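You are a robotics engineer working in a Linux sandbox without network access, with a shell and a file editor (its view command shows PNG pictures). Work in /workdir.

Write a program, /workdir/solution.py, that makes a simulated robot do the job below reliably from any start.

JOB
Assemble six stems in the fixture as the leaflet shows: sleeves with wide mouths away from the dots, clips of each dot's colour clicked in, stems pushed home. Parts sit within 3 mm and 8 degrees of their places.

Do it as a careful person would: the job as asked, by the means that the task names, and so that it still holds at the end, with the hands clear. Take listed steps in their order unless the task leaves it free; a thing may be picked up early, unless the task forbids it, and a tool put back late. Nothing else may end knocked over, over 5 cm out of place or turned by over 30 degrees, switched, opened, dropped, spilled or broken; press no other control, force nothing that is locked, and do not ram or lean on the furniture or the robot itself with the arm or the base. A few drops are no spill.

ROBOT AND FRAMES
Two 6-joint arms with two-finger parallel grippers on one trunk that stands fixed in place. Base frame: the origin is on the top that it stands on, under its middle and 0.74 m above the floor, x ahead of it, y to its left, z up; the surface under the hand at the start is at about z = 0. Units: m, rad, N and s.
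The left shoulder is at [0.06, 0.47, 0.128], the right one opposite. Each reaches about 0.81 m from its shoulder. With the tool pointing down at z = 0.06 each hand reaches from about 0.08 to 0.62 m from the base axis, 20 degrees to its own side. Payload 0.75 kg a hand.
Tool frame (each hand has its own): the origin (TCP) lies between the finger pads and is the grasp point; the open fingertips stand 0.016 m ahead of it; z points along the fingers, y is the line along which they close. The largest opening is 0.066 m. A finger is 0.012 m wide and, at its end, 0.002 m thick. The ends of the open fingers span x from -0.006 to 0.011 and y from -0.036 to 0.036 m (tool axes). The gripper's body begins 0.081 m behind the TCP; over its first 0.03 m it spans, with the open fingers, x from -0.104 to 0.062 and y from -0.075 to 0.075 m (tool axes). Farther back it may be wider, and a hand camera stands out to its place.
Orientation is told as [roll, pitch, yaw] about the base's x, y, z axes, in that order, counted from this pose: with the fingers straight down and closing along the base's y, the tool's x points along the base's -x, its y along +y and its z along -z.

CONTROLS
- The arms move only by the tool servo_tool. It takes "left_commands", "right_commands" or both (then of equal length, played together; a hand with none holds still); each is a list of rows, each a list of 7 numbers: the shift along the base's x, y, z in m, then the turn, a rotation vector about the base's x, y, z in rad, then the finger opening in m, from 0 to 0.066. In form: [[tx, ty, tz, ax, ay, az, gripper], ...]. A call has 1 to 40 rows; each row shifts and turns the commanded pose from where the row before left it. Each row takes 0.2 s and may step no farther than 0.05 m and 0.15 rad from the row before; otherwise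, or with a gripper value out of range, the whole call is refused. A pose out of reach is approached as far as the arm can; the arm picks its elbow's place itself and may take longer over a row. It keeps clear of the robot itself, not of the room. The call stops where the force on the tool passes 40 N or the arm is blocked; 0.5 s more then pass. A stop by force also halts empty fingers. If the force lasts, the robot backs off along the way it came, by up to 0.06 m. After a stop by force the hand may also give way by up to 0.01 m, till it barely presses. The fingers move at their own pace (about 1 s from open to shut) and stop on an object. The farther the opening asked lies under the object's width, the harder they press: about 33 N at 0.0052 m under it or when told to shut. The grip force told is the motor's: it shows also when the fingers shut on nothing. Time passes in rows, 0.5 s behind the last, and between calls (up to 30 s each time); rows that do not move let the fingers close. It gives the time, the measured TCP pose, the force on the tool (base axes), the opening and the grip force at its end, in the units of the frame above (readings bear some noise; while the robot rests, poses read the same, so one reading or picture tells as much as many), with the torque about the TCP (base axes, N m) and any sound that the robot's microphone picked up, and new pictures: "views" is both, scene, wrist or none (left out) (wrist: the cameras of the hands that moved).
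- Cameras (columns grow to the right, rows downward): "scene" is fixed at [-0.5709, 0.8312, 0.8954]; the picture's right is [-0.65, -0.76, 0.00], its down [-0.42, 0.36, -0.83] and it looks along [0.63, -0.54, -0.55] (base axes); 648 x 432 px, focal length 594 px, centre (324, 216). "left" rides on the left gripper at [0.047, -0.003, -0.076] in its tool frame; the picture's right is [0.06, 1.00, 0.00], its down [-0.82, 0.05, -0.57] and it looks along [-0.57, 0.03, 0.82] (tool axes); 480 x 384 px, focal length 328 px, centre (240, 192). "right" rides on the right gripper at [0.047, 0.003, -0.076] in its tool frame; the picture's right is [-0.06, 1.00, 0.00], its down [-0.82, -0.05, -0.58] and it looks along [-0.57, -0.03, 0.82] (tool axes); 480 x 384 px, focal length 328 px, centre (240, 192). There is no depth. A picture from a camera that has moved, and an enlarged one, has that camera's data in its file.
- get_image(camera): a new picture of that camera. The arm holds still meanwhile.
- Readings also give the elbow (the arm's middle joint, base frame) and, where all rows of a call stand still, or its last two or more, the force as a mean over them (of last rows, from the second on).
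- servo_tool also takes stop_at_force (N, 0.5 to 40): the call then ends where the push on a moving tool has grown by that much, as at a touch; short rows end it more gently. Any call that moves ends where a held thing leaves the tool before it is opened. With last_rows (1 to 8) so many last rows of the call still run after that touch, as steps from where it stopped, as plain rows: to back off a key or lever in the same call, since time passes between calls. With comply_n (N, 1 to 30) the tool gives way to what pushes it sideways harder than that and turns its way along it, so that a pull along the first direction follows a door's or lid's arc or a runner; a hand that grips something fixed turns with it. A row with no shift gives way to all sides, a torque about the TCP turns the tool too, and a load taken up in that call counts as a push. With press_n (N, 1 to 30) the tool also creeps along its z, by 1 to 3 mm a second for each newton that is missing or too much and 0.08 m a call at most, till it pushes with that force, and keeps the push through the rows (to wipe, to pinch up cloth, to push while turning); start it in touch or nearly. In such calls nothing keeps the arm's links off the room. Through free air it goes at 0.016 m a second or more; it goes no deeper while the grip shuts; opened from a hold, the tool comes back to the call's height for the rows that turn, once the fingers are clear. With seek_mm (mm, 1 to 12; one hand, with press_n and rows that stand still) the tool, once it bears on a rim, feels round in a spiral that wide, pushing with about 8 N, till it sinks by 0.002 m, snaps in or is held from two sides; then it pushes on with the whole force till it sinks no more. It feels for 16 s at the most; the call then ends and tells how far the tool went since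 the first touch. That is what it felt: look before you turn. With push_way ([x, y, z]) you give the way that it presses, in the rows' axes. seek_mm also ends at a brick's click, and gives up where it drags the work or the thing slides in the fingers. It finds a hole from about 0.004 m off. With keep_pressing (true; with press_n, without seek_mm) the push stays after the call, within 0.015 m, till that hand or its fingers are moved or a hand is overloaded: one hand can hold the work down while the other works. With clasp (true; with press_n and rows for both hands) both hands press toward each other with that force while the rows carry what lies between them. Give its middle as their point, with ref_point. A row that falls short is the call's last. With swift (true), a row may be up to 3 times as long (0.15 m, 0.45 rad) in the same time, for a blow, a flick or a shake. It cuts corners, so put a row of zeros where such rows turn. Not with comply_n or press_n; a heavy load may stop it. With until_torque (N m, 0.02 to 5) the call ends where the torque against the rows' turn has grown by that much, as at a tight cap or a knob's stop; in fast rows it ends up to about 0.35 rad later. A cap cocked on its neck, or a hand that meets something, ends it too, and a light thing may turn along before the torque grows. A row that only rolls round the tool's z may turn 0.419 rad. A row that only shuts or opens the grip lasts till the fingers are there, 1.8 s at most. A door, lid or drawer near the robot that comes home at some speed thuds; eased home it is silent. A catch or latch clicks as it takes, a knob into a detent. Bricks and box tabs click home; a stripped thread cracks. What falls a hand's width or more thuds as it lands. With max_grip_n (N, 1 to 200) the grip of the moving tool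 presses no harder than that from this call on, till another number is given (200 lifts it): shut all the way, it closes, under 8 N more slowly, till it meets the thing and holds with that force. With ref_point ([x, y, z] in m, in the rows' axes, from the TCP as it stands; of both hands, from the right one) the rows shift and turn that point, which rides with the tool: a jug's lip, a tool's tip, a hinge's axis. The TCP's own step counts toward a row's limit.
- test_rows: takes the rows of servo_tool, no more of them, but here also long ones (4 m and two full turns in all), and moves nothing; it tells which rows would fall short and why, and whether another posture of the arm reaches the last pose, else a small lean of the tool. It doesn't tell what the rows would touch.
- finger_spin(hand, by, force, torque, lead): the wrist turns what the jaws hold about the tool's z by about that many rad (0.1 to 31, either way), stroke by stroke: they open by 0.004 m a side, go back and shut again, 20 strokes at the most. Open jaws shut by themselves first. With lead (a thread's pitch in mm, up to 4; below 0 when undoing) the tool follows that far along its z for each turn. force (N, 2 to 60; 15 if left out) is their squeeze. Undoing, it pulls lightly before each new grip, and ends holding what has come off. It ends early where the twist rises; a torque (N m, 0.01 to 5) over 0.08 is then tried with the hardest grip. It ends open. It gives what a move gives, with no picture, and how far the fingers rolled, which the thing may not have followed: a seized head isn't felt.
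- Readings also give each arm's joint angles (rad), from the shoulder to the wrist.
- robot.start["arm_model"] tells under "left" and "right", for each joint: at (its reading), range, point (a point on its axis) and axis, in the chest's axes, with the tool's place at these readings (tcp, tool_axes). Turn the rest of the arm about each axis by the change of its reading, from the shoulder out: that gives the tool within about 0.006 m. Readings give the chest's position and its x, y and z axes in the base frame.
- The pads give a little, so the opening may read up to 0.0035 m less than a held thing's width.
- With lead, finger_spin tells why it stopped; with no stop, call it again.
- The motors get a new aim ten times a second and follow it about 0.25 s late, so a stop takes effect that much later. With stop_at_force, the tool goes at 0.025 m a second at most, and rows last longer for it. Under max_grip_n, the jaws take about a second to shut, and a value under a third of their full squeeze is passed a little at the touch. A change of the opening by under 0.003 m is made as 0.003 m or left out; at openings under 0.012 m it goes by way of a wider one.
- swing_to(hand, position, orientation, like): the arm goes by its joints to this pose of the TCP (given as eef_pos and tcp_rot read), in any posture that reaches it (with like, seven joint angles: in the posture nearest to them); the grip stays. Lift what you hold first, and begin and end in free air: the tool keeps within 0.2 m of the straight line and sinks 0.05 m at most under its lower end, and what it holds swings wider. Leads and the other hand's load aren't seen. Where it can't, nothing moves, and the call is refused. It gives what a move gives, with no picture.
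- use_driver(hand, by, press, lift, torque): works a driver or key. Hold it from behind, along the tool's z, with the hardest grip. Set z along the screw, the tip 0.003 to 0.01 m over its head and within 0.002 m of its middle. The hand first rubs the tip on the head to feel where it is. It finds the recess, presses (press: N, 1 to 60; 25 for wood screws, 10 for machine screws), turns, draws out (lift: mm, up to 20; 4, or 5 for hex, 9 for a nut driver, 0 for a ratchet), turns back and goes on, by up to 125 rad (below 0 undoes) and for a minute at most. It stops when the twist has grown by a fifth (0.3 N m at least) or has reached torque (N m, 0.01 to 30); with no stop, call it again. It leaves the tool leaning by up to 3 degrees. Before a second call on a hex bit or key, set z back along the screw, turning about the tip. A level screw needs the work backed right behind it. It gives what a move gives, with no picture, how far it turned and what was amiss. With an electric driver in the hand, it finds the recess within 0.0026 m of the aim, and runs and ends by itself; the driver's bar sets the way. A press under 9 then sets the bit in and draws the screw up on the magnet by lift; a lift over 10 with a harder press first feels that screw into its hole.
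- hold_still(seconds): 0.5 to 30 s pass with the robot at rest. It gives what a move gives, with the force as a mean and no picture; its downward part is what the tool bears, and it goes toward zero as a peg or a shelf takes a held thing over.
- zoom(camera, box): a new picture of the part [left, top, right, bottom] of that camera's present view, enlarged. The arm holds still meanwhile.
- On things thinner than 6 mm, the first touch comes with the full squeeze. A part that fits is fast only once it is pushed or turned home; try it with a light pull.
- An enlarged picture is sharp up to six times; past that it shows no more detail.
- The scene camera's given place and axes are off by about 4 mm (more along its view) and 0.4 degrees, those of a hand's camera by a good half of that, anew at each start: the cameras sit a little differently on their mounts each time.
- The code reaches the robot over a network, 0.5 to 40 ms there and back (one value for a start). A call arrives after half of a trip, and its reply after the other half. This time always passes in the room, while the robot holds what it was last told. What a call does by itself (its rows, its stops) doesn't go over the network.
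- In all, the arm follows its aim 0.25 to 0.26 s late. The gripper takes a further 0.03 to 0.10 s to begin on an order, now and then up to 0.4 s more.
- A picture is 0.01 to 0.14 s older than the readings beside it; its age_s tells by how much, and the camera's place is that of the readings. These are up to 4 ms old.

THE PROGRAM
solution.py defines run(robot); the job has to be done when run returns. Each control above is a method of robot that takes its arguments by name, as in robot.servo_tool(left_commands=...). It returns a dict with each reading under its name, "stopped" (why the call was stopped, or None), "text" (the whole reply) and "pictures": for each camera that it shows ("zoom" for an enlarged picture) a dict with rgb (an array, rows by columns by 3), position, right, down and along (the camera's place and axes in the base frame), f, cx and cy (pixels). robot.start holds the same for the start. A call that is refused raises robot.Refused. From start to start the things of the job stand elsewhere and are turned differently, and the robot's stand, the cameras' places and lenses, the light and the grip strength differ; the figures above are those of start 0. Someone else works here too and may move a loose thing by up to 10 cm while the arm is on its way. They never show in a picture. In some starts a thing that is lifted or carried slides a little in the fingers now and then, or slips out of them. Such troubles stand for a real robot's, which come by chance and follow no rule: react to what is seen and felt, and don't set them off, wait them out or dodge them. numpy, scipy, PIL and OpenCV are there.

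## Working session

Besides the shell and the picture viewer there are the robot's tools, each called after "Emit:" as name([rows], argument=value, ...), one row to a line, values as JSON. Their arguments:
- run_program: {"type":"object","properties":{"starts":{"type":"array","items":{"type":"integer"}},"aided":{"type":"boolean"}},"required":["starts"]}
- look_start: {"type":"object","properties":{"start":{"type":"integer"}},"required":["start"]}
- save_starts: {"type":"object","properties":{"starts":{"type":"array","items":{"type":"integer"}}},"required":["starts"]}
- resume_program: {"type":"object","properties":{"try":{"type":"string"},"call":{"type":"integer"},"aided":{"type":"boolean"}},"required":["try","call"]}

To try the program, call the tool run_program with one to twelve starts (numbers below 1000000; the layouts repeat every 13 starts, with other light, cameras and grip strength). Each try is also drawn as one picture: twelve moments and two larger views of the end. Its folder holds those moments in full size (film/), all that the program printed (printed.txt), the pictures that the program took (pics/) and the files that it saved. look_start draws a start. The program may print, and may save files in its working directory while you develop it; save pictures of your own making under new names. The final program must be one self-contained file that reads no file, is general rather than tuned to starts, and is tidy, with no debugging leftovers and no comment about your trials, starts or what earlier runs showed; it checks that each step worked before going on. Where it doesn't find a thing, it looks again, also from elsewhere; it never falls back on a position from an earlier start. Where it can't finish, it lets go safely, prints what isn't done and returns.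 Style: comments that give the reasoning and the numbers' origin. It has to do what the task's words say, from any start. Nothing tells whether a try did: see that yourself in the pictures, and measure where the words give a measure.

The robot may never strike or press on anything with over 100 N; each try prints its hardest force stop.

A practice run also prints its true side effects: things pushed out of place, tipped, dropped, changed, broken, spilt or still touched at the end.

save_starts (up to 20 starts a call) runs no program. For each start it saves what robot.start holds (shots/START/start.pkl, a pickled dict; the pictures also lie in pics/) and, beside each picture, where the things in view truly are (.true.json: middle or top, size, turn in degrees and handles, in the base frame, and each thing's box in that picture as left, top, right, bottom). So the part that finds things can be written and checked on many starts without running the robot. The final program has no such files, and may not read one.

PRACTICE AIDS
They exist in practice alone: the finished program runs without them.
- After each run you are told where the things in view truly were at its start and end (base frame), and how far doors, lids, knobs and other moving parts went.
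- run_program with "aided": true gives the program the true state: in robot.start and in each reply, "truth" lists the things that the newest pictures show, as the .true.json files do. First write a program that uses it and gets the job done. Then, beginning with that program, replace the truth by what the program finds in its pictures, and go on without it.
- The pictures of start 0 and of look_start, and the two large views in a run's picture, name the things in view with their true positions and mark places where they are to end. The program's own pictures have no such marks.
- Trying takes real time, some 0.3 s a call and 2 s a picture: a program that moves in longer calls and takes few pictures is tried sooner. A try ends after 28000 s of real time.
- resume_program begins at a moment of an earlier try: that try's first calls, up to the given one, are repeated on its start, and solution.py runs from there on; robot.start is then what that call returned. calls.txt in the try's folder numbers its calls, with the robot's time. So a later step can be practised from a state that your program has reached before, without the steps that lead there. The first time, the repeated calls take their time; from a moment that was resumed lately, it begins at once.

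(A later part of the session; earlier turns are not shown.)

```bash
cd /workdir; cp tmp/final_c.py solution.py; sed -n 1,150p dev/p6_job.py; sed -n 515,870p dev/p6_job.py
```

```text
# ----------------------------------------------------------------------------- the job

UP = np.array([0, 0, 1.0])
EXACT = np.zeros(6)
HOME = 32.7         # a stem's middle along its sleeve when its collar meets the wide mouth
BORE_PLAY = 2.5     # the bore is this much wider than the stem all round, so the stem lies low
CLIP_SEAT = 12.2    # a clip's middle over the sleeve's axis once it has clicked in,
CLIP_PROUD = 1.2    # and how much higher it lies on the catches before that
TILT = 6 * DEG      # lifts a sleeve's narrow end 10 mm over its wide one, clear of the posts
TRIES = 12          # at each step
SEARCHES = 8        # of the whole table, in all


def read_dots(picture, fixture):
    """By bay, the colours of the dots that show if the fixture has this pose in the camera."""
    disc = np.array([(x, y, 0) for x in (-4, 0, 4) for y in (-4, 0, 4)])
    return {number: colour for number, colour in product(range(6), CLIPS)
            if picture.share(colour, apply(fixture, disc + (bay_x(number), DOT_Y, PLATE))) > 0.85}


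def fork_upright(picture, stem):
    """Whether both prongs' ends show, and the slot between them, for this pose in the camera."""
    ends = [picture.share("orange", apply(stem, [(-106.8, side * y, z) for y in (4.3, 5.1, 5.9) for z in (-3, -1.5, 0)]))
            for side in (-1, 1)]
    slot = picture.share("orange", apply(stem, [(-108, y, z) for y in (-1, 0, 1) for z in (-4.5, -3.5)]))
    return min(ends) - slot > 0.25


def centred(picture, camera, rod):
    """A rod's pose slid along it just so far that a whole stem overhangs no end that is in sight."""
    def bare(x):
        across = apply(inv(camera) @ rod, [(x, y, 0) for y in (-3, 0, 3)])
        return picture.share("table", across) + picture.share("grey", across) > 0.9

    beyond = np.array([x for x in range(-175, 176, 5) if bare(x)])
    return rod @ shift(min(range(-70, 71, 10), key=lambda x: np.sum(np.abs(beyond - x) < 105) + abs(x) / 10))


class Bay:
    def __init__(self, number):
        self.number, self.x = number, bay_x(number)
        # The sleeve's narrow end, and with it the clip's roller, points to the dot.
        self.seat = shift(self.x, 0, SEAT) @ turn(z=-90 * DEG)
        self.colour = None
        self.sleeve = self.clip = self.stem = None      # the poses of the parts that are in it
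        self.clicked = self.home = self.checked = False
        self.suspect, self.alarms = False, 0            # whether its sleeve may have been knocked, and how often it seemed so
        self.rolls, self.rolling = 0, None              # how often its stem has been rolled, and which way

    @property
    def pocket(self):
        """Where a clip lies before it is pressed in."""
        return self.sleeve @ shift(POCKET, 0, CLIP_SEAT + CLIP_PROUD)

    def cradles(self, clip):
        """Whether a clip seen at this pose may lie in the pocket. On the rim it lies off the middle;
        in the middle it can be 7 degrees askew. Its angles are hard to see, the tilt most of all."""
        return near(clip, self.pocket, spread(2, 2.2, 3, 15, 16, 7)) or near(clip, self.pocket, spread(1.1, 1.1, 3, 25, 25, 12))

    def contents(self):
        parts = (SLEEVE, self.sleeve), (CLIPS.get(self.colour), self.clip), (STEM, self.stem)
        return [(kind.shape, place) for kind, place in parts if place is not None]

    def explains(self, place):
        """Whether a sleeve seen at this pose is just the one in this bay, taken to be higher."""
        ends = apply(inv(self.seat) @ place, [(-25, 0, 0), (25, 0, 0)])
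        return self.sleeve is not None and (np.abs(ends[:, :2]) < (60, 10)).all()

    def lacks(self):
        """The steps that are still to do here."""
        steps = {"sleeve": self.sleeve is not None, "first check": self.sleeve is not None and not self.suspect,
                 "clip": self.clicked, "stem": self.home, "last check": self.checked}
        return [step for step, done in steps.items() if not done]


class Job:
    def __init__(self, robot):
        self.arms = [Arm(robot, "right"), Arm(robot, "left")]
        self.plan = Planner(self.arms)
        self.bays = [Bay(number) for number in range(6)]
        self.busy = self.arms[0]            # the one arm that is not parked
        self.holds = {}                     # by a kind's name, the grasps that will fit the next one
        self.searches = 0

    # ---- getting about

    def park(self, arm):
        arm.opening = 66.0
        self.move(arm, arm.base @ hand_pose(400, np.sign(arm.pivots[0, 1]) * 430, 200))

    def move(self, arm, goal):
        """Up, across and down."""
        for hand in self.plan.route(arm, goal):
            # Drawn in from afar, the arm sags less and ends up to 20 mm high, with the elbow
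            # 14 mm further back. So close to the wall it stops short first, to take that out.
            *way, (_, q) = arm.along(arm.hand, hand)
            if len(way) > 3 and q is not None and off_wall(arm, q) < 25:
                arm.go(way[-2][0])
            error = gap(arm.hand, hand)
            if norm(error[:3]) > 8 or norm(error[3:]) > 3 * DEG:
                arm.go(hand)

    def travel(self, arm, goal):
        if self.busy is not arm:
            self.park(self.busy)
        self.busy = arm
        self.move(arm, goal)

    def view(self, arm, point, distance, **options):
        """A picture of this point, or None if this arm can't get one."""
        hand = self.plan.viewpoint(arm, np.array(point, float), distance, **options)
        if hand is None:
            return None
        arm.opening = 66.0
        try:
            self.travel(arm, hand)
        except (Mishap, arm.robot.Refused):
            return None
        return arm.picture()

    def blockers(self, arm, x=0.0, reach=1.5 * PITCH, but=None):
        """The load, and the parts in the bays within reach of x, but for the one at that pose."""
        things = [(shape, place) for bay in self.bays if abs(bay.x - x) < reach
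                  for shape, place in bay.contents() if place is not but]
        return things + ([(arm.load.kind.shape, arm.hand @ arm.held)] if arm.load else [])

    def see_fixture(self, arm, picture):
        return arm.locate(picture, FIXTURE, [np.eye(4)], EXACT, self.blockers(arm, reach=np.inf)) is not None

    def see_fitted(self, arm, picture, kind, guesses, loose, but):
        blockers = self.blockers(arm, guesses[0][0, 3], but=but) + [(FIXTURE, np.eye(4))]
        return arm.locate(picture, kind.shape, guesses, loose, blockers)

    def resee_sleeve(self, arm, picture, bay, loose):
        place = self.see_fitted(arm, picture, SLEEVE, [bay.sleeve], loose, bay.sleeve)
        if place is not None:
            bay.sleeve = place
        return place is not None

    def confirm_sleeve(self, arm, picture, bay):
        """The same from close by, where a sleeve can't fail to show unless it has been knocked.
        After two alarms, though, the pictures are taken to be at fault."""
        if not self.resee_sleeve(arm, picture, bay, spread(0.5, 0.5, 0.3, 1, 0.3, 0.3)) and bay.alarms < 2:
            bay.suspect, bay.alarms = True, bay.alarms + 1
            raise Mishap("the sleeve does not show where it was")

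    # ---- finding things

        if not self.see_fixture(arm, picture):
            raise Mishap("the fixture can't be made out")
        return picture

    def let_go(self, arm, rise, opening=None):
        arm.relax()
        arm.grip(opening or arm.grasp.opening)
        arm.load = None
        arm.go(arm.hand @ shift(z=-rise), 15)

    def look_at(self, arm, point, z):
        """Open wide, rise to this height and take a picture of the point."""
        arm.opening = 66.0
        hand = raised(arm.hand, z)
        nearer = shift(*(arm.base[:3, 1] * np.sign(arm.pivots[0, 1]) * 40)) @ hand
        arm.go(self.plan.easiest(arm, [arm.aimed(hand, point), hand, nearer]))
        picture = arm.picture()
        self.see_fixture(arm, picture)
        return picture

    # ---- the sleeves

    def fit_sleeve(self, bay):
        arm = self.fetch(SLEEVE, [bay.seat, bay.seat @ shift(z=26) @ turn(y=-TILT)])
        self.bring(arm, bay.seat @ turn(y=-TILT), bay, 50)
        self.seat_sleeve(arm, bay.seat)
        # It goes on record before the fingers open, lest a mishap on the way out leave the bay seeming empty.
        bay.sleeve, bay.suspect = bay.seat, True
        self.plan.bench.append((bay.seat, (-56, -20, -40), (56, 20, 19)))       # with room for its clip
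        self.let_go(arm, 30)
        self.check_sleeve(arm, self.look_at(arm, bay.seat[:3, 3] + 20 * arm.hand[:3, 0] * (1, 1, 0), CRUISE), bay)

    def seat_sleeve(self, arm, seat):
        """The cradle leaves 0.7 mm at the ends, less than the arm's scatter. So the wide end goes
        in first, on a slant that brings it up to its stops. Pressed down there, the sleeve levels
        between the pads; were the hand to level it, joints would turn back and make it swerve."""
        def hand_at(x, z):
            return seat @ shift(x, aside, z) @ turn(y=-TILT) @ inv(arm.held)

        def miss():
            return (inv(seat) @ arm.hand @ arm.held)[:3, 3]

        # At the stops the soft arm gives way round its shoulder. The posts leave it 1.4 mm for
        # that: a sleeve that is pressed on to one rolls over. So aim against it, or come again.
        aside = 0.5 * np.sign(arm.pivots[0, 1])
        for _ in range(3):
            for x, z, pace in ((10, 27, 20), (6.5, 18, 8), (3, 11, 4)):
                arm.go(hand_at(x, z), pace)
            arm.go(hand_at(-2.5, 5), 3, touching=True)
            if abs(miss()[1]) < 1.4 and miss()[0] > -3:
                break
            aside -= 0.4 * miss()[1]
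        # Once it is nearly down and sinks no more, a harder push could only twist it in the fingers.
        for _ in range(4):
            height = miss()[2]
            if height < 1:
                break
            arm.lean(-4 * UP - 1.5 * seat[:3, 0])
            if height - 0.4 < miss()[2] < 3:
                break
        # With its wide end on top of the stops, its middle stays 3.5 mm high.
        if miss()[2] > (2.5 if miss()[0] < -2.5 else 4):
            raise Mishap("the sleeve is caught on the posts")

    def check_sleeve(self, arm, picture, bay):
        place = self.see_fitted(arm, picture, SLEEVE, [bay.seat @ turn(x=roll * DEG) for roll in (0, -30, 30)],
                                spread(1.5, 1.5, 1.5, 8, 2, 2), bay.sleeve)
        bay.suspect = False
        if not near(place, bay.seat, spread(2, 2, 2.5, 6, 2.5, 2.5)):
            bay.sleeve, bay.home = None, False
            self.plan.loose.append(Part(SLEEVE, bay.seat if place is None else place))
            raise Mishap("the sleeve does not sit in its cradle")
        bay.sleeve = place

    def hover(self, bay):
        """The left arm, which reaches all the wide mouths, brought over this bay's."""
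        self.travel(self.arms[1], level(bay.sleeve, CRUISE) @ hand_pose(-75, pitch=-20 * DEG))
        return self.arms[1]

    def inspect(self, bay):
        """See whether a sleeve still sits, with no load in the way."""
        if self.busy.load:
            self.put_down(self.busy, self.holds[self.busy.load.kind.name])
        arm = self.hover(bay)
        self.check_sleeve(arm, self.look_at(arm, apply(bay.sleeve, (-30, 0, 0)), CRUISE), bay)

    # ---- the clips

    def fit_clip(self, bay):
        kind = CLIPS[bay.colour]
        arm = self.fetch(kind, [shift(z=z) @ bay.pocket for z in (2, 22)])
        self.resee_sleeve(arm, self.bring(arm, bay.pocket, bay, 34), bay, spread(0.7, 0.7, 0.3, 1.5, 0.3, 0.5))
        arm.sounds, clip = "", bay.pocket
        self.lay_clip(arm, bay)
        try:
            self.let_go(arm, 14)
            clip = self.see_clip(arm, bay)
            for again in (False, True):
                # It has to lie truer to be pressed a second time.
                ready = bay.cradles(clip) and (not again or near(clip, bay.pocket, spread(1.2, 1.5, 3, 25, 25, 12)))
                if "snap" in arm.sounds or not ready or self.press(arm, clip):
                    break
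                arm.grip(kind.opening)
                clip = self.see_clip(arm, bay)
        finally:        # whatever befalls the arm, a clip that has left the fingers has to go on record
            if "snap" in arm.sounds and bay.cradles(clip):
                bay.clip, bay.clicked = bay.pocket @ shift(z=-CLIP_PROUD), True
            elif clip is not None:
                self.plan.loose.append(Part(kind, shift(z=1) @ clip))       # as high as the rim would hold it
        if clip is None:
            self.find_lost(arm, kind, bay.pocket)
        if not bay.clicked:
            raise Mishap("the clip has not clicked in")

    def lay_clip(self, arm, bay):
        """The pocket leaves 1 mm all round, and a little more at the roller's open end. The clip is set
        down firmly, lest it drop and hop. If the hand swerves meanwhile, it aims against that and comes again."""
        aside = np.zeros(2)
        for _ in range(3):
            for z in (17, 10):
                arm.go(shift(z=z) @ bay.pocket @ inv(arm.held), 15)
            picture = arm.picture()
            self.see_load(arm, picture, spread(0.5, 0.3, 0.8, 1, 2, 1))
            self.confirm_sleeve(arm, picture, bay)
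            hand = bay.pocket @ shift(0.4) @ inv(arm.held)
            arm.sink(shift(*aside, 6) @ hand)
            arm.settle(shift(*aside, 5) @ hand, (0.8, 2.5))
            arm.sink(shift(*aside, -1.5) @ hand, touching=True)
            arm.relax()
            # Across the pocket the fingers give a millimetre. Friction keeps the hand 2 mm high in any case.
            miss = gap(hand, arm.hand)[:3]
            if (np.abs(miss) < (2.2, 1.45, 4.2)).all() or "snap" in arm.sounds:
                break
            aside = np.clip(aside - 0.25 * miss[:2], -0.7, 0.7)

    def see_clip(self, arm, bay):
        picture = arm.picture()
        self.resee_sleeve(arm, picture, bay, spread(0.7, 0.7, 0.3, 2, 0.3, 0.5))
        guesses = [bay.pocket, bay.pocket @ turn(z=np.pi)]
        return arm.locate(picture, CLIPS[bay.colour].shape, guesses, spread(2, 1.5, 0.5, 6, 6, 6))

    def press(self, arm, clip):
        """Press on the clip with the shut fingertips, 4 N more at a time, until it clicks. In
        the grip it would only slide."""
        hand = arm.hand
        corner = max(((x, 0, 0) for x in (-5, 5)), key=lambda c: -apply(hand, c)[2])
        corner = np.array(corner) * min(1, abs(hand[2, 0]) / 0.1)
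        hand = shift(*(apply(clip, (0, 0, CLIP_MIDDLE)) - apply(hand, corner))) @ hand
        arm.grip(0)
        arm.go(shift(z=5) @ hand, 8)
        arm.settle(shift(z=4) @ hand, (1.2, 2.5), 2)
        arm.sink(shift(z=-1) @ hand)
        for _ in range(7):
            if "snap" not in arm.sounds:
                arm.lean(-4 * UP)
        arm.go(shift(z=25) @ arm.hand, 15)
        return "snap" in arm.sounds

    # ---- the stems

    def fit_stem(self, bay):
        if bay.stem is None:
            self.thread(bay)
        right, left = self.arms
        self.push_home(left, bay)
        while not self.check_stem(left, bay):
            self.roll_stem(right, bay)
            self.push_home(left, bay)
        bay.home = True
        self.plan.bench.append((bay.stem, (-108, -9, -40), (108, 9, 7)))

    def thread(self, bay):
        def stem_at(tip):
            # Aim high: a sleeve that is lifted falls back, one that is pressed is levered out. The
            # mouth takes a tip that is 5.5 mm off, which leaves more room for that than the bore.
            return level(bay.sleeve) @ shift(tip - 108, 0, 2 if tip < -40 else 1)

        arm = self.fetch(STEM, [shift(z=20) @ stem_at(70), stem_at(-90)])
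        # The fingers stop 15 mm short of the sleeve's mouth.
        last = min(85, -66 + 108 - inv(arm.held)[0, 3])
        self.bring(arm, stem_at(last), bay, 68)         # high enough to clear the clips even if it droops
        arm.go(shift(z=40) @ stem_at(-95) @ inv(arm.held))
        arm.go(stem_at(-80) @ inv(arm.held), 15)
        for _ in range(3):
            arm.go(stem_at(-68) @ inv(arm.held), 15)
            picture = arm.picture()
            self.see_load(arm, picture, spread(1, 0.5, 0.7, 1, 1, 0.7))
            self.see_fixture(arm, picture)      # first, since the rings of the mouth look alike
            self.confirm_sleeve(arm, picture, bay)
            if norm(apply(inv(stem_at(-68)) @ arm.hand @ arm.held, (108, 0, 0))[1:]) < 4:
                break
        # Only ever forwards: a joint that turns back makes the hand swerve. The steps are
        # short at the mouth, so that a miss is felt before it pushes hard.
        for tip in np.r_[-60, -53, -46, np.linspace(-38, last, 9)]:
            with suppress(Mishap):      # that shows as lag; lifting the hand now would lift the sleeve too
                arm.go(stem_at(tip) @ inv(arm.held), 8, touching=-50 < tip < -35)
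            arm.check_grip()
            lag = -(inv(stem_at(tip)) @ arm.hand @ arm.held)[0, 3]
            if lag > 5 and tip < 50:
                bay.suspect = True
                for back in np.arange(tip - lag - 12, -90, -15):
                    arm.go(stem_at(back) @ inv(arm.held), 8)
                raise Mishap("the stem is stuck")
        bay.stem = arm.hand @ arm.held
        self.let_go(arm, 18)

    def push_home(self, arm, bay):
        """Push the head with the fingers' front edges, which leaves the stem free to follow the
        bore. Leaning back by 20 degrees makes these edges upright."""
        axis = level(bay.sleeve)
        head = apply(inv(axis) @ bay.stem, (-108, 0, 0))[0]

        def hand_at(x, z=-9):
            return axis @ hand_pose(x, 0, z, 0, -20 * DEG)

        if arm is not self.busy or norm(gap(arm.hand, hand_at(head))[:3]) > 120:
            self.travel(arm, self.plan.above(arm, hand_at(head - 32)))
        arm.opening = 6.0
        arm.go(hand_at(head - 32, 14))
        for x in np.linspace(min(head - 22, -100), -88, max(int((-88 - head) / 15), 0) + 3):
            arm.go(hand_at(x), 8)
        # The edges are 5 mm ahead of the hand's origin. Stop 1 mm short and lean for the rest:
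        # an arm that is just ordered further gives way sideways and rolls the sleeve.
        arm.go(hand_at(HOME - 108 - 6), 8, touching=True)
        arm.lean(7 * axis[:3, 0])
        arm.go(hand_at(-100, 0), 10)
        arm.go(hand_at(-100, 25), 15)
        bay.stem = axis @ shift(HOME, 0, -BORE_PLAY)

    def check_stem(self, arm, bay):
        """Make sure that the stem is home in a seated sleeve. False if it needs rolling."""
        picture = self.look_at(arm, apply(bay.sleeve, (-55, 0, 0)), CRUISE)
        self.check_sleeve(arm, picture, bay)
        home = level(bay.sleeve) @ shift(HOME, 0, -BORE_PLAY)
        place = self.see_fitted(arm, picture, STEM, [home], spread(4, 1, 0.3, 2, 0.2, 1), bay.stem)
        bay.stem = home @ shift(-60) if place is None else place
        # Eight rolls make a whole turn; if none of them has looked right, the pictures are at fault.
        upright = fork_upright(picture, inv(arm.camera) @ bay.stem) or bay.rolls >= 8
        # Rolled, the collar's corner may catch 5 mm short of home.
        if not near(place, home, spread(2 if upright else 7, 2.5, 2.5, 8, 4, 4)):
            bay.home = False
            raise Mishap("the stem is not home")
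        return upright

    def roll_stem(self, arm, bay):
        """The eight-sided shaft may lie on any of its flats. Take its free end on a slant and
        set the hand upright: that rolls it by 40 degrees, and it tips over on to the next flat."""
        def hand_at(roll, end, z=-STEM.depth):
            return level(bay.stem) @ turn(x=roll * DEG) @ hand_pose(70, 0, z, end * DEG)

        bay.rolls += 1
        ways = product((-40, 40), (0, 180))
        slant, end = bay.rolling = bay.rolling or min(
            ways, key=lambda way: self.plan.cost(arm, [hand_at(roll, way[1], 30) for roll in (way[0], 0)]))
        arm.opening = 66.0
        self.travel(arm, self.plan.above(arm, hand_at(slant, end, 30)))
        self.see_fixture(arm, arm.picture())
        arm.opening = STEM.opening
        arm.go(hand_at(slant, end, 12), 15)
        arm.go(hand_at(slant, end), 8)
        arm.settle(hand_at(slant, end), (1.2, 2))
        arm.grip(0)
        try:
            arm.go(shift(z=-2) @ hand_at(0, end), 8)        # a little low, since the lower finger has lifted it
        finally:
            self.let_go(arm, 30, STEM.opening)

    # ---- the whole

    def look_over(self, bay):
        bay.home = bay.checked = self.check_stem(self.hover(bay), bay)

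    def recover(self):
        """Get the hand into free air, and see where a lost part has got to."""
        arm, lost = self.busy, None
        if arm.load and not arm.holding:
            # The hand stops late: the part may lie anywhere along the last 160 mm of its way.
            back = -gap(arm.origin, arm.hand)[:3] * (1, 1, 0)
            trail = [shift(*back * d / (norm(back) + 1)) @ arm.hand @ arm.held for d in (0, 55, 110, 165) if d < norm(back) + 25]
            lost, arm.load = (arm.load.kind, *trail), None
        arm.troubles += 1
        arm.bad_poses.append(arm.hand)
        with suppress(Mishap):
            arm.go(self.plan.way_out(arm), 20)
        if lost:
            self.find_lost(arm, *lost)
        for part in list(self.plan.loose):
            # A clip that has been fumbled may lie at another level than it was thought to.
            if part.small and part.floor is not None and not part.score and not arm.load:
                self.look_for(arm, part.kind, part.pose[:3, 3])

    def attempt(self, goal, bay):
        """Do this step in this bay, and before it any earlier one that has come undone."""
        steps = {"sleeve": self.fit_sleeve, "first check": self.inspect,
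                 "clip": self.fit_clip, "stem": self.fit_stem, "last check": self.look_over}
        mishap = None
        for _ in range(TRIES):
            try:
                if mishap:
                    self.recover()
                while goal in bay.lacks():
                    step = bay.lacks()[0]
                    for other in self.bays:
                        other.checked &= step == "last check"
                    steps[step](bay)
                return
            except Exception as error:      # a refused call or a singular fit is a mishap like any other
                mishap = error
                print(f"Bay {bay.number + 1}: {mishap}.")
                if self.searches > SEARCHES:
                    break
        raise Mishap(f"bay {bay.number + 1} can't be finished")

    def withdraw(self):
        """Lay down what is still in the fingers, at the last on whatever is below, and get clear of the work."""
        arm = self.busy
        for last in (False, False, True):
            with suppress(Exception):
                if arm.load:
                    self.recover()
                if arm.load and last:
                    arm.feel(-UP, arm.hand[2, 3])
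                    self.let_go(arm, 60)
                elif arm.load:
                    self.put_down(arm, None)
                return self.park(arm)

    def run(self):
        """The leaflet's order: the nearest bay whole, then five sleeves, five clips, five stems."""
        first, *others = self.bays
        try:
            self.prepare()
            for bays in ([first], others):
                for goal, bay in product(("first check", "clip", "stem"), bays):
                    self.attempt(goal, bay)
            # Work in one bay may disturb another, so all are looked over, and again after a repair.
            for bay in self.bays[::-1] * 3:
                self.attempt("last check", bay)
        except Exception as error:
            print(f"Giving up: {error}.")
        self.withdraw()
        missing = [f"bay {bay.number + 1} ({', '.join(bay.lacks())})" for bay in self.bays if bay.lacks()]
        print(f"Not done: {', '.join(missing)}." if missing else "All six stems are assembled.")


def run(robot):
    Job(robot).run()
```

```bash
cd /workdir; cat dev/hooks.py; grep -h "match stem" runs/095_start505/log.txt | tail -30
```

```text
# ============================== development hooks
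import pickle, time, sys, os, warnings
warnings.simplefilter('ignore')
np.set_printoptions(suppress=True, linewidth=220, precision=2)
_log = open('log.txt', 'a', buffering=1)
_raw = open('raw.pkl', 'ab')
DBG = dict(calls=0, pics=0, clock=0, truth=None, save=True)
def log(*a): print(f"[{DBG['calls']} {DBG['clock']:.0f}s]", *a, file=_log)
def fmt(T):
    e = Rotation.from_matrix(T[:3, :3]).as_euler('xyz') / DEG
    return f"({T[0,3]:.1f},{T[1,3]:.1f},{T[2,3]:.1f}|{e[0]:.1f},{e[1]:.1f},{e[2]:.1f})"
def fmh(T): return fmt(T @ pose(DOWN))
class Spy:
    def __init__(s, r): pickle.dump({a: b for a, b in r.start.items() if a != 'pictures'}, open('start.pkl', 'wb')); s.r = r; s.start = r.start; s.Refused = r.Refused
    def __getattr__(s, n):
        f = getattr(s.r, n)
        def g(**k):
            if n == 'servo_tool': flush_pics()
            DBG['calls'] += 1; r = f(**k); DBG['clock'] = r.get('clock', DBG['clock'])
            if r.get('truth'): DBG['truth'] = r['truth']
            if n == 'servo_tool':
                pickle.dump((DBG['calls'], k, {a: b for a, b in r.items() if a not in ('pictures', 'truth', 'text')}), _raw); _raw.flush()
                h = 'left' if 'left_commands' in k else 'right'; rows = np.array(k[h + '_commands'])
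                ex = {a: b for a, b in r.items() if not (a.startswith(('left_', 'right_', 'chest', 'stops so', 'stopped in')) or a.endswith('z of') or a in ('clock', 'text', 'pictures', 'truth', 'arm_model') or b is None)}
                more = [l for l in r['text'].split('\n') if l and not l.startswith(('left', 'right', 'chest', 'clock', 'truth', 'heard', 'stop'))]
                if more: ex['text'] = more
                log(' ', h[0], len(rows), (rows[:, :3].sum(0) * 1000).round(1), f"g{rows[-1,6]*1000:.0f}", {a: b for a, b in k.items() if 'commands' not in a and a != 'views'} or '', '->', (np.array(r[h + '_eef_pos']) * 1000).round(1), 'F', r[h + '_force'], f"w{r[h+'_gripper_width']*1000:.1f}", ex or '')
            return r
        return g
_pinit = Picture.__init__
def _pi(s, data):
    _pinit(s, data); DBG['pics'] += 1; s.n = DBG['calls']; s.data = data; s.ms = []; s.truth = DBG['truth']
Picture.__init__ = _pi
_minit = Match.__init__
NAMES = {id(FIXTURE): 'fix', id(SLEEVE.shape): 'sleeve', id(STEM.shape): 'stem', id(LEAFLET): 'leaf', id(ROD): 'rod', **{id(k.shape): 'clip' for k in CLIPS.values()}}
def _mi(s, picture, shape, guess, cov, blockers=()):
    t = time.time(); _minit(s, picture, shape, guess, cov, blockers); name = NAMES.get(id(shape), 'other')
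    d = twist(inv(guess) @ s.pose); d[3:] /= DEG
    picture.ms.append(dict(name=name, colour=shape.colour, guess=guess, cov=cov, pose=s.pose, score=s.score, merit=s.merit, blockers=[(NAMES.get(id(a)), b) for a, b in blockers], px=s._view(s.pose)[0]))
    log(f"   match {name} pic{picture.n} score {s.score:.2f} n {s.seen} d {d.round(1)} wh {s.whole:.2f} m {s.merit:.3g} {time.time()-t:.2f}s")
    if picture not in PENDING: PENDING.append(picture)
PENDING = []
def flush_pics():
    while PENDING:
        picture = PENDING.pop()
        if not DBG['save']: continue
        over = cv2.resize(cv2.convertScaleAbs(picture.rgb, alpha=1.35), None, fx=2, fy=2, interpolation=cv2.INTER_CUBIC)
        for m in picture.ms:
            if any(o['name'] == m['name'] and o['merit'] > m['merit'] and norm(o['pose'][:3, 3] - m['pose'][:3, 3]) < 30 for o in picture.ms): continue
            px = m['px']
            for u in ((px[picture.shows(px)] + .5) * 2 - .5).round().astype(int): over[u[1]:u[1] + 2, u[0]:u[0] + 2] = dict(fix=(0, 255, 255), sleeve=(255, 255, 0)).get(m['name'], (255, 255, 255))
        os.makedirs('o', exist_ok=True); cv2.imwrite(f'o/{picture.n}.jpg', over[..., ::-1])
        pickle.dump(dict(data={k: v for k, v in picture.data.items() if k != 'rgb'}, png=cv2.imencode('.png', picture.rgb)[1], free=np.packbits(picture.free), ms=[{k: v for k, v in m.items() if k != 'px'} for m in picture.ms], arm=getattr(picture, 'arm', None), truth=picture.truth), open(f'o/{picture.n}.pkl', 'wb'))
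Match.__init__ = _mi
_apic = Arm.picture
def _ap(s, *a, **k):
    p = _apic(s, *a, **k); p.arm = dict(side=s.side, hand=s.hand, mount=s.mount, q=s.q, width=s.width, base=s.base); return p
Arm.picture = _ap
def snap(arm, name, box=None):
    r = arm.robot.get_image(camera=arm.side) if box is None else arm.robot.zoom(camera=arm.side, box=box)
    cv2.imwrite(name + '.png', list(r['pictures'].values())[0]['rgb'][..., ::-1])
def truth(kind): return [t for t in DBG['truth'] if kind in t['name']]
def brief(kind): return [(t['centre'], t['yaw'], t['tilt'], t['foot_top_z']) for t in truth(kind) if t['centre'][2] > 0.028]
def tpose(t): return shift(*np.array(t['centre']) * 1000) @ turn(z=t['yaw'] * DEG)
GLOB = dict(FIXTURE=FIXTURE, SLEEVE=SLEEVE, STEM=STEM, **{'c' + k: v for k, v in CLIPS.items()})
GLOB.update({f'{k}r{i}': r for k, v in list(GLOB.items()) if k != 'FIXTURE' for i, r in enumerate(v.rests)})
CLS = dict(Bay=Bay, Picture=Picture, Job=Job, Arm=Arm, Planner=Planner, Part=Part, Grasp=Grasp)
def _flat(o, seen):
    for k, v in GLOB.items():
        if o is v: return ('#g', k)
    if isinstance(o, Spy): return ('#r',)
    if isinstance(o, Grasp): return ('#t', [_flat(v, seen) for v in o])
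    if isinstance(o, Picture): return ('#o', 'Picture', id(o), {k: ('#v', getattr(o, k)) for k in ('f', 'centre', 'size')})
    if type(o).__name__ in CLS:
        if id(o) in seen: return ('#ref', id(o))
        seen.add(id(o)); return ('#o', type(o).__name__, id(o), {k: _flat(v, seen) for k, v in o.__dict__.items() if k != 'failures'})
    if isinstance(o, dict): return ('#d', [(_flat(k, seen), _flat(v, seen)) for k, v in o.items()])
    if isinstance(o, (list, tuple)): return ('#l' if isinstance(o, list) else '#u', [_flat(v, seen) for v in o])
    return ('#v', o)
def _unflat(f, robot, seen):
    u = lambda x: _unflat(x, robot, seen); t = f[0]
    if t == '#g': return GLOB[f[1]]
    if t == '#r': return robot
    if t == '#t': return Grasp(*map(u, f[1]))
    if t == '#ref': return seen[f[1]]
    if t == '#o':
        o = seen[f[2]] = CLS[f[1]].__new__(CLS[f[1]]); o.__dict__.update({k: u(v) for k, v in f[3].items()}); return o
    if t == '#d': return {u(k): u(v) for k, v in f[1]}
    if t == '#l': return [u(v) for v in f[1]]
    if t == '#u': return tuple(u(v) for v in f[1])
    return f[1]
def save_job(job, name):
    os.makedirs('ck', exist_ok=True); pickle.dump((_flat(job, set()), DBG['calls']), open(f'ck/{name}.pkl', 'wb')); log('CHECKPOINT', name, DBG['calls'])
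def load_job(robot, f):
    d, DBG['calls'] = pickle.load(open(f, 'rb')); old = _unflat(d, robot, {})
    job = Job(robot); fresh = job.arms; job.__dict__.update(old.__dict__)
    for a, b in zip(job.arms, fresh):
        a.__dict__.update({k: v for k, v in b.__dict__.items() if k not in a.__dict__}); a._note(robot.start)
    for p in job.plan.loose: p.__dict__.setdefault('looks', 0)
    for b in job.bays: b.__dict__.update({k: v for k, v in Bay(b.number).__dict__.items() if k not in b.__dict__})
    return job
def wrap(cls, name, before=None, after=None):
    f = getattr(cls, name)
    def g(*a, **k):
        if before: before(*a, **k)
        r = f(*a, **k)
        if after: after(r, *a, **k)
        return r
    setattr(cls, name, g)
T0 = time.time()
def _loc(r, a, p, shape, guesses, *b, **k):
    log('  located', NAMES.get(id(shape)), 'NONE' if r is None else fmt(r), 'hand', fmh(a.hand))
wrap(Arm, 'believe', after=lambda r, a, s: log('  located', 'NONE' if r is None else fmt(r), f'score {s.score:.2f}', 'hand', fmh(a.hand)))
wrap(Arm, 'locate_held', after=lambda r, a, p, shape, guess, *b, **k: log('  held', fmt(pose(DOWN) @ guess), '->', 'NONE' if r is None else fmt(pose(DOWN) @ r)))
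wrap(Arm, 'go', after=lambda r, a, h, *b, **k: log('  go', fmh(h), 'off', gap(h, a.hand)[:3].round(1)))
wrap(Planner, 'route', after=lambda r, p, a, g: len(r) > 2 and log('  VIA', a.load and a.load.kind.name, fmh(r[0]), fmh(r[1])))
wrap(Arm, 'lean', after=lambda r, a, e: log('  lean', e.round(0), fmh(a.hand)))
wrap(Arm, 'feel', after=lambda r, a, *b, **k: log('  felt', fmh(a.hand)))
wrap(Job, 'scan', after=lambda r, j, *b: log(' known', [(p.kind.name, p.pose[:2, 3].round().astype(int).tolist(), int(heading(p.ground) / DEG), int(np.arccos(p.rest[2, 2]) / DEG), round(float(p.score), 2)) for p in j.plan.loose]))
wrap(Job, 'prepare', after=lambda r, j: log('PREPARED', ''.join(b.colour[0] for b in j.bays), len(j.plan.loose), fmt(inv(j.arms[0].base)), fmt(inv(j.arms[1].base)), [(p.kind.name[:2], *p.pose[:3, 3].round().astype(int).tolist(), round(float(p.score), 2)) for p in j.plan.loose]))
wrap(Job, 'choose', after=lambda r, j, *b: log(' CHOSE', r and (r[0].kind.name, fmt(r[0].pose), r[2].side, round(float(r[1].cost), 1), fmh(r[1].hand), 'square' if r[1].square else 'SHUNT')))
def _att(j, step, bay, *b):
    name = step.replace('first check', 'sleeve')
    (step in bay.lacks()) and save_job(j, f'{name.split()[-1]}{bay.number}'); (step in bay.lacks()) and log('STEP', name, bay.number, f'real {time.time()-T0:.0f}s')
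wrap(Job, 'attempt', before=_att)
_merr = Mishap.__init__
def _mm(s, *a): _merr(s, *a); log('MISHAP', *a); DBG['mishap'] = True
Mishap.__init__ = _mm
def allthings(robot):
    r = robot.get_image(camera='scene'); cv2.imwrite(f"scene{DBG['calls']}.jpg", r['pictures']['scene']['rgb'][..., ::-1])
    return [(''.join(w[:3] for w in t['name'].split()[-2:]), [int(round(v * 1000)) for v in t['centre']], t['yaw'], t['tilt']) for t in r.get('truth') or []]
def _rec(j, *b):
    import traceback; e = sys._getframe(2).f_locals.get('mishap')
    if e is not None and not isinstance(e, Mishap): log('MISHAP ERROR', ''.join(traceback.format_exception(e))[-900:])
    if DBG['truth']: log('TRUTH', allthings(j.busy.robot))
wrap(Job, 'recover', before=_rec)
wrap(Job, 'run', after=lambda r, j: DBG['truth'] and log('FINAL', allthings(j.busy.robot)))
def _chk(r, j, a, p, bay):
    if DBG['truth']: log('  TRUE', [(t['name'].split()[-1], [int(round(v * 1000)) for v in t['centre']], t['yaw'], t['tilt']) for t in DBG['truth'] if t['centre'][2] > 0.028 and abs(t['centre'][0] * 1000 - apply(inv(a.base), (bay.x, 0, 0))[0]) < 24])
wrap(Job, 'check_sleeve', after=_chk)
_run = run
def run(robot):
    try: main(Spy(robot))
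    finally: flush_pics(); log('END', f'real {time.time()-T0:.0f}s')
main = _run
[1029 1825s]    match stem pic1029 score 0.63 n 140 d [ 0.8  0.9 -0.4  1.1  0.3  0.5] wh 1.00 m 54.1 0.25s
[1031 1832s]    match stem pic1031 score 0.70 n 109 d [-3.7 -2.3 -0.  -0.   0.   0.6] wh 0.44 m 53.5 0.09s
[1031 1832s]    match stem pic1031 score 0.33 n 147 d [7.2 2.5 0.1 0.1 0.  0.9] wh 0.59 m 15.6 0.07s
[1033 1834s]    match stem pic1033 score 0.71 n 110 d [-0.9  0.2  0.2  0.  -0.1 -0.1] wh 0.48 m 54.4 0.08s
[1048 1852s]    match stem pic1048 score 0.79 n 169 d [-2.6  0.  -0.4  0.   0.  -0.9] wh 0.72 m 106 0.07s
[1048 1852s]    match stem pic1048 score 0.55 n 163 d [ 6.3 -0.3 -0.1  0.1  0.  -0.8] wh 0.70 m 49.2 0.05s
[1051 1859s]    match stem pic1051 score 0.75 n 105 d [-0.3  1.9  0.2  0.   0.  -0.5] wh 0.43 m 58.1 0.09s
[1051 1859s]    match stem pic1051 score 0.41 n 130 d [ 5.7 -1.3  0.1 -0.   0.   0.4] wh 0.54 m 21.8 0.07s
[1053 1861s]    match stem pic1053 score 0.79 n 103 d [-0.9  0.   0.4  0.   0.1  0.1] wh 0.44 m 64.2 0.08s
[1075 1891s]    match stem pic1075 score 0.87 n 124 d [-2.3  0.8  0.1  0.   0.1  0.2] wh 0.53 m 91.7 0.10s
[1075 1891s]    match stem pic1075 score 0.54 n 151 d [11.5 -0.7 -0.1 -0.1 -0.  -0.1] wh 0.60 m 43.5 0.08s
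[1077 1892s]    match stem pic1077 score 0.76 n 159 d [-1.2 -0.2  0.2  0.   0.2 -0. ] wh 0.70 m 90.7 0.09s
[1091 1910s]    match stem pic1091 score 0.64 n 156 d [ 3.1  0.   0.3 -0.1  1.2  0.3] wh 0.69 m 62.6 0.18s
[1091 1910s]    match stem pic1091 score 0.64 n 151 d [1.  0.  0.5 0.1 1.  0.3] wh 0.67 m 60.7 0.30s
[1095 1916s]    match stem pic1095 score 0.75 n 162 d [ 3.1  0.  -0.8 -0.   0.8  0.2] wh 0.72 m 86 0.10s
[1095 1916s]    match stem pic1095 score 0.74 n 162 d [ 3.   0.  -0.7  0.1  0.8  0.2] wh 0.72 m 84.7 0.12s
[1122 1950s]    match stem pic1122 score 0.64 n 136 d [ 0.7  0.8 -0.2 -0.2  0.1 -0.1] wh 1.00 m 54.5 0.22s
[1124 1954s]    match stem pic1124 score 0.63 n 142 d [ 0.5  0.6  0.1 -1.3  0.1 -0.2] wh 1.00 m 55.7 0.21s
[1127 1959s]    match stem pic1127 score 0.68 n 141 d [ 0.7  1.1 -0.4 -0.9  0.5  0.4] wh 1.00 m 62.7 0.26s
[1130 1964s]    match stem pic1130 score 0.62 n 142 d [ 0.6 -0.3  0.   0.4  0.   0.1] wh 1.00 m 54.2 0.26s
[1133 1970s]    match stem pic1133 score 0.61 n 143 d [-0.2 -2.7 -0.4  1.1  0.4  0.6] wh 1.00 m 50 0.20s
[1144 1984s]    match stem pic1144 score 0.62 n 140 d [ 0.1 -1.8 -0.4  0.9  0.5  0.1] wh 1.00 m 50.3 0.18s
[1147 1989s]    match stem pic1147 score 0.59 n 141 d [-1.4  0.8 -0.4  0.8  0.4 -1. ] wh 1.00 m 47.1 0.19s
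[1157 2003s]    match stem pic1157 score 0.62 n 134 d [ 0.6 -2.4 -0.4  0.2  0.5  0.9] wh 1.00 m 48.1 0.20s
[1160 2008s]    match stem pic1160 score 0.61 n 139 d [-0.8 -2.1 -0.5 -0.7  0.5  0. ] wh 1.00 m 48.9 0.19s
[1163 2013s]    match stem pic1163 score 0.69 n 143 d [ 0.5 -0.5 -0.1 -1.1  0.2  0.3] wh 1.00 m 66.6 0.27s
[1166 2019s]    match stem pic1166 score 0.61 n 141 d [ 0.3  0.9 -0.2  0.6  0.2  0.1] wh 1.00 m 52.5 0.23s
[1169 2024s]    match stem pic1169 score 0.65 n 136 d [ 0.6  0.8 -0.4  0.2  0.2  0.4] wh 1.00 m 55.6 0.21s
[1172 2030s]    match stem pic1172 score 0.64 n 140 d [ 0.5  1.  -0.3 -0.5  0.3  0.4] wh 1.00 m 56.5 0.26s
[1175 2035s]    match stem pic1175 score 0.69 n 137 d [ 0.7 -0.5 -0.2 -1.8  0.3  0.3] wh 1.00 m 63.5 0.26s
```

```bash
cd /workdir; ls tmp/*.py | tr '\n' ' '; echo; grep -n "STEM\b" dev/p3_shapes.py | head; sed -n '/^def stem_shape/,/^$/p' dev/p3_shapes.py; grep -n -i "stem" dev/p3_shapes.py; ls runs | tail -60 | tr '\n' ' '
```

```text
tmp/axis.py tmp/balk.py tmp/balk2.py tmp/balk3.py tmp/balk4.py tmp/camtrack.py tmp/clipstat.py tmp/cliptruth.py tmp/clipz.py tmp/crop.py tmp/d.py tmp/dead.py tmp/dots0.py tmp/e.py tmp/e1.py tmp/e2.py tmp/e3.py tmp/e4.py tmp/e5.py tmp/e6.py tmp/e65.py tmp/e65b.py tmp/e7.py tmp/e8.py tmp/e9.py tmp/ed.py tmp/elbow.py tmp/endsheet2.py tmp/feel.py tmp/fin.py tmp/final_a.py tmp/final_b.py tmp/final_c.py tmp/fx.py tmp/fx2.py tmp/fx3.py tmp/fz.py tmp/g.py tmp/grid.py tmp/jit.py tmp/jq.py tmp/lay.py tmp/lays.py tmp/lays2.py tmp/leaf.py tmp/lean.py tmp/lib0.py tmp/lug.py tmp/lug2.py tmp/mont.py tmp/off.py tmp/plot.py tmp/pm.py tmp/probe.py tmp/probe3.py tmp/probe4.py tmp/probe5.py tmp/probe6.py tmp/probe7.py tmp/push.py tmp/q.py tmp/rack.py tmp/rack2.py tmp/rawq.py tmp/reach.py tmp/rk.py tmp/rk2.py tmp/rl.py tmp/roll.py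 tmp/roll2.py tmp/sc.py tmp/seat.py tmp/seats.py tmp/sl.py tmp/slide.py tmp/slips.py tmp/sol_h.py tmp/st.py tmp/t1.py tmp/t2.py tmp/t3.py tmp/t65.py tmp/t66.py tmp/t67.py tmp/t68.py tmp/t69.py tmp/t70.py tmp/t71.py tmp/tipz.py tmp/touchz.py tmp/tq.py tmp/tq2.py tmp/tq3.py tmp/tr.py tmp/vc.py tmp/z.py 
def stem_shape():
    """x runs from the forked head to the tip; the fork's slot is upright."""
    shape = Shape("orange", 90)
    profile = [(108, 2.7), (106, 4.5), (-68.8, 4.5), (-72.3, 7.0), (-75.9, 5.8), (-85.0, 5.8)]
    for a, b, count in zip(profile, profile[1:], (2, 45, 2, 2, 4)):
        shape.tube(*a, *b, count)
    # The long sides say nothing about where the stem ends, so the few edges across it count more.
    shape.ring(108, 2.7, 30)
    shape.ring(106, 4.5, 50)
    shape.ring(-72.3, 7.0, 16, 90)
    for a, b, y0, y1, z, counts in ((-85.0, -92.9, -8.2, 8.2, 5.0, [2, 6, 2, 6]),       # the collar
                                    (-92.9, -108, 2.9, 7.25, 4.8, [5, 2, 5]),           # the prongs
                                    (-92.9, -108, -2.9, -7.25, 4.8, [5, 2, 5])):
        shape.box((a, y0, -z), (b, y1, z))
        for s in (-1, 1):
            shape.chain([(a, y0, s * z), (b, y0, s * z), (b, y1, s * z), (a, y1, s * z)], counts)
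        for y in (y0, y1):
            shape.line((b, y, -z), (b, y, z), 3)
    return shape

10:STEM_AXIS, CLIP_MIDDLE = 5.5, 3.5           # likewise
84:def stem_shape():
90:    # The long sides say nothing about where the stem ends, so the few edges across it count more.
106:    """The middle of a stem's shaft. That is all that surely shows of one that is perched."""
085_start408 085_start409 085_start410 085_start411 086_start402 086_start412 086_start413 086_start414 086_start415 086_start416 086_start417 086_start418 086_start419 086_start420 086_start421 086_start428 087_start500 087_start501 087_start502 087_start503 087_start504 087_start505 087_start506 087_start507 087_start508 087_start509 087_start510 087_start511 088_start501 088_start502 088_start505 088_start511 089_start512 089_start513 089_start514 089_start515 089_start516 089_start517 089_start518 089_start519 089_start520 089_start521 089_start522 089_start523 090_start512 090_start513 090_start514 090_start519 091_start519 092_start519 093_start519 094_start519 095_start245 095_start311 095_start312 095_start319 095_start411 095_start505 095_start514 095_start519 
```

```bash
cd /workdir; sed -n 1,140p dev/p2_vision.py
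```

```text
# ----------------------------------------------------------------------------- pictures

FAINT = 0.03        # a slope of 3 % per pixel is half believed to be an edge: thrice the grain

# Colours as log(red / green), log(blue / green). They lie at least 0.28 apart, and a
# camera's cast shifts them by less than 0.1.
PALETTE = {"grey": (0, -0.03), "table": (-0.2, -0.22), "wood": (0.24, -0.36), "orange": (0.6, -0.66),
           "red": (0.75, -0.1), "green": (-0.52, -0.44), "blue": (-0.33, 0.42)}


class Picture:
    """A hand camera's picture. Points given to it are in the camera's own frame."""

    def __init__(self, data):
        self.rgb = np.asarray(data["rgb"])
        self.f = data["f"]
        self.centre = np.array([data["cx"], data["cy"]]) - 0.5
        self.size = np.array(self.rgb.shape[1::-1])
        # In logarithms a contrast does not depend on how bright the light is; the offset
        # keeps the grain of dark parts from counting as contrast.
        self.log = cv2.GaussianBlur(np.log(self.rgb.astype(np.float32) + 20), (0, 0), 0.7)
        self.free = np.ones(self.rgb.shape[:2], np.uint8)
        self._maps = self._colours = None

    def project(self, points):
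        return points[..., :2] / np.maximum(points[..., 2:], 1) * self.f + self.centre

    def cover(self, polygon):
        """Leave out what lies behind this polygon, and 3 px of blur round it."""
        corners = np.round(self.project(polygon)).astype(np.int32)
        cv2.fillPoly(self.free, [corners], 0)
        cv2.polylines(self.free, [corners], True, 0, 6)

    def without(self, points):
        """A copy that leaves out the hull of these points."""
        rest = copy(self)
        rest.free = self.free.copy()
        rest.cover(points[cv2.convexHull(np.float32(self.project(points)), returnPoints=False)[:, 0]])
        return rest

    def shows(self, pixels):
        i = np.clip(np.round(pixels).astype(int), 0, self.size - 1)
        return (i > 2).all(-1) & (i < self.size - 3).all(-1) & (self.free[i[..., 1], i[..., 0]] > 0)

    def colours(self):
        """For each pixel, the index of the nearest colour of the palette."""
        if self._colours is None:
            log = np.log(cv2.GaussianBlur(self.rgb.astype(np.float32), (0, 0), 1.0) + 10)
            tint = log[..., [0, 2]] - log[..., 1:2]
            self._colours = ((tint[:, :, None] - np.float32(list(PALETTE.values()))) ** 2).sum(3).argmin(2)
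        return self._colours

    def share(self, colour, points):
        """What share of these points shows this colour; 0 if hardly any is in view."""
        pixels = self.project(points)
        u, v = np.round(pixels[self.shows(pixels)]).astype(int).T
        return float(np.mean(self.colours()[v, u] == list(PALETTE).index(colour))) if len(u) > len(points) / 4 else 0.0

    def overlap(self, colour, pixels):
        """Intersection over union of these pixels' hull and this colour's patch round it."""
        hull = cv2.convexHull(np.float32(pixels))[:, 0]
        middle = (hull.min(0) + hull.max(0)) / 2
        outlines = (np.int32(np.round(middle + scale * (hull - middle))) for scale in (1, 2))
        inner, outer = (cv2.fillPoly(np.zeros_like(self.free), [outline], 1) & self.free for outline in outlines)
        patch = outer & (self.colours() == list(PALETTE).index(colour))
        return (inner & patch).sum() / ((inner | patch).sum() + 1)

    def patches(self, camera, colour, length, width, height):
        """Poses in the world, best first, where a level rectangle of this size has this
        colour and its surroundings have not. Which end is which is left open."""
        like = self.colours() == list(PALETTE).index(colour)
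        layers = np.dstack([like * self.free, self.free]).astype(np.float32)
        distance = (height - camera[2, 3]) / camera[2, 2]
        cell = max(distance / 200, min(width / 6, 5))
        count = int(2.2 * distance / cell)
        lens = np.array([[self.f, 0, self.centre[0]], [0, self.f, self.centre[1]], [0, 0, 1]])
        margin = min(0.45 * width + 2, 10)
        boxes = [(int((length + m) / cell) | 1, int((width + m) / cell) | 1) for m in (0, 2 * margin, 4 * margin)]
        found = []
        for yaw in np.linspace(0, np.pi, int(np.clip(2.5 * length / width, 16, 72)), endpoint=False):
            plane = shift(*apply(camera, (0, 0, distance))) @ turn(z=yaw) @ shift(-count * cell / 2, -count * cell / 2)
            warp = lens @ (inv(camera) @ plane)[:3, [0, 1, 3]] * [cell, cell, 1]
            flat = cv2.warpPerspective(layers, warp, (count, count), flags=cv2.WARP_INVERSE_MAP | cv2.INTER_LINEAR)
            inner, middle, outer = (cv2.boxFilter(flat, -1, box, normalize=False, borderType=cv2.BORDER_CONSTANT)
                                    for box in boxes)
            ring, in_view = outer - middle, inner[..., 1] / np.prod(boxes[0])
            score = (inner[..., 0] / (inner[..., 1] + 1e-3) - ring[..., 0] / (ring[..., 1] + 1e-3)) * np.sqrt(np.abs(in_view))
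            score = cv2.GaussianBlur(score * (in_view > 0.5), (0, 0), 0.6)
            for v, u in np.argwhere((score > 0.45) & (score >= cv2.dilate(score, np.ones(boxes[0][::-1])))):
                found.append((score[v, u], plane @ shift(u * cell, v * cell)))
        kept = []
        for _, T in sorted(found, key=lambda item: -item[0]):
            if not any((np.abs(apply(inv(other), T[:3, 3])[:2]) < (0.6 * length, width + 4)).all() for other in kept):
                kept.append(T)
        return kept

    def edge_maps(self):
        """For eight directions, how surely each pixel lies on an edge with that normal."""
        if self._maps is None:
            gx, gy = cv2.Sobel(self.log, -1, 1, 0) / 8, cv2.Sobel(self.log, -1, 0, 1) / 8
            xx, xy, yy = (gx * gx).mean(2), (gx * gy).mean(2), (gy * gy).mean(2)
            self._maps = []
            for a in np.arange(8) * np.pi / 4:
                swing = (xx - yy) / 2 * np.float32(np.cos(a)) + xy * np.float32(np.sin(a))
                across, along = (np.sqrt(np.maximum((xx + yy) / 2 + s * swing, 0)) for s in (1, -1))
                excess = np.maximum(across - along, 0) ** 2
                self._maps.append(excess / (excess + np.float32(FAINT ** 2)) * self.free)
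        return self._maps

    def nearest_edges(self, pixels, normals, sigma):
        """How far along each normal the likeliest edge lies, and how likely it is."""
        reach = np.ceil(2.5 * sigma) + 1
        steps = np.arange(-reach - 1, reach + 1.01, 0.5)
        line = pixels[:, None] + normals[:, None] * steps[:, None]
        beside = normals[:, None, ::-1] * [-1, 1]
        profile = sum(cv2.remap(self.log, (line + s * beside).astype(np.float32), None, cv2.INTER_LINEAR,
                                borderMode=cv2.BORDER_REPLICATE) for s in (-1.5, 0, 1.5)) / 3
        slope = np.sqrt((((profile[:, 4:] - profile[:, :-4]) / 2) ** 2).mean(2))
        before, here, after = slope[:, :-2], slope[:, 1:-1], slope[:, 2:]
        offsets = steps[3:-3] + 0.25 * (before - after) / np.minimum(before - 2 * here + after, -1e-9)
        peaks = (here >= before) & (here > after) & (here > FAINT / 3) & self.shows(line[:, 3:-3])
        likely = peaks * here ** 2 / (here ** 2 + FAINT ** 2) * np.exp(-0.5 * (offsets / sigma).clip(-9, 9) ** 2)
        best = np.arange(len(pixels)), likely.argmax(1)
        return np.where(likely[best] > 0, offsets[best], 0), likely[best]


class Match:
    """Fits a shape's edges to a picture, starting from a guess of its pose in the camera.

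    The guess comes with a covariance along the shape's own axes. Blockers are other things
    (shape, pose in the camera) that may hide parts of it. Afterwards `pose` is the result,
    `information` what the picture alone tells about it, `score` the share of the edges in
    view that are there, `seen` their number and `whole` their share of all that face the camera."""

    def __init__(self, picture, shape, guess, covariance, blockers=()):
        self.picture, self.shape, self.blockers = picture, shape, blockers
        self.guess, self.covariance = guess, covariance
        self.pose, self.information = guess, np.zeros((6, 6))
        self.score, self.seen, self.whole, self.merit = 0.0, 0, 0.0, -np.inf
```

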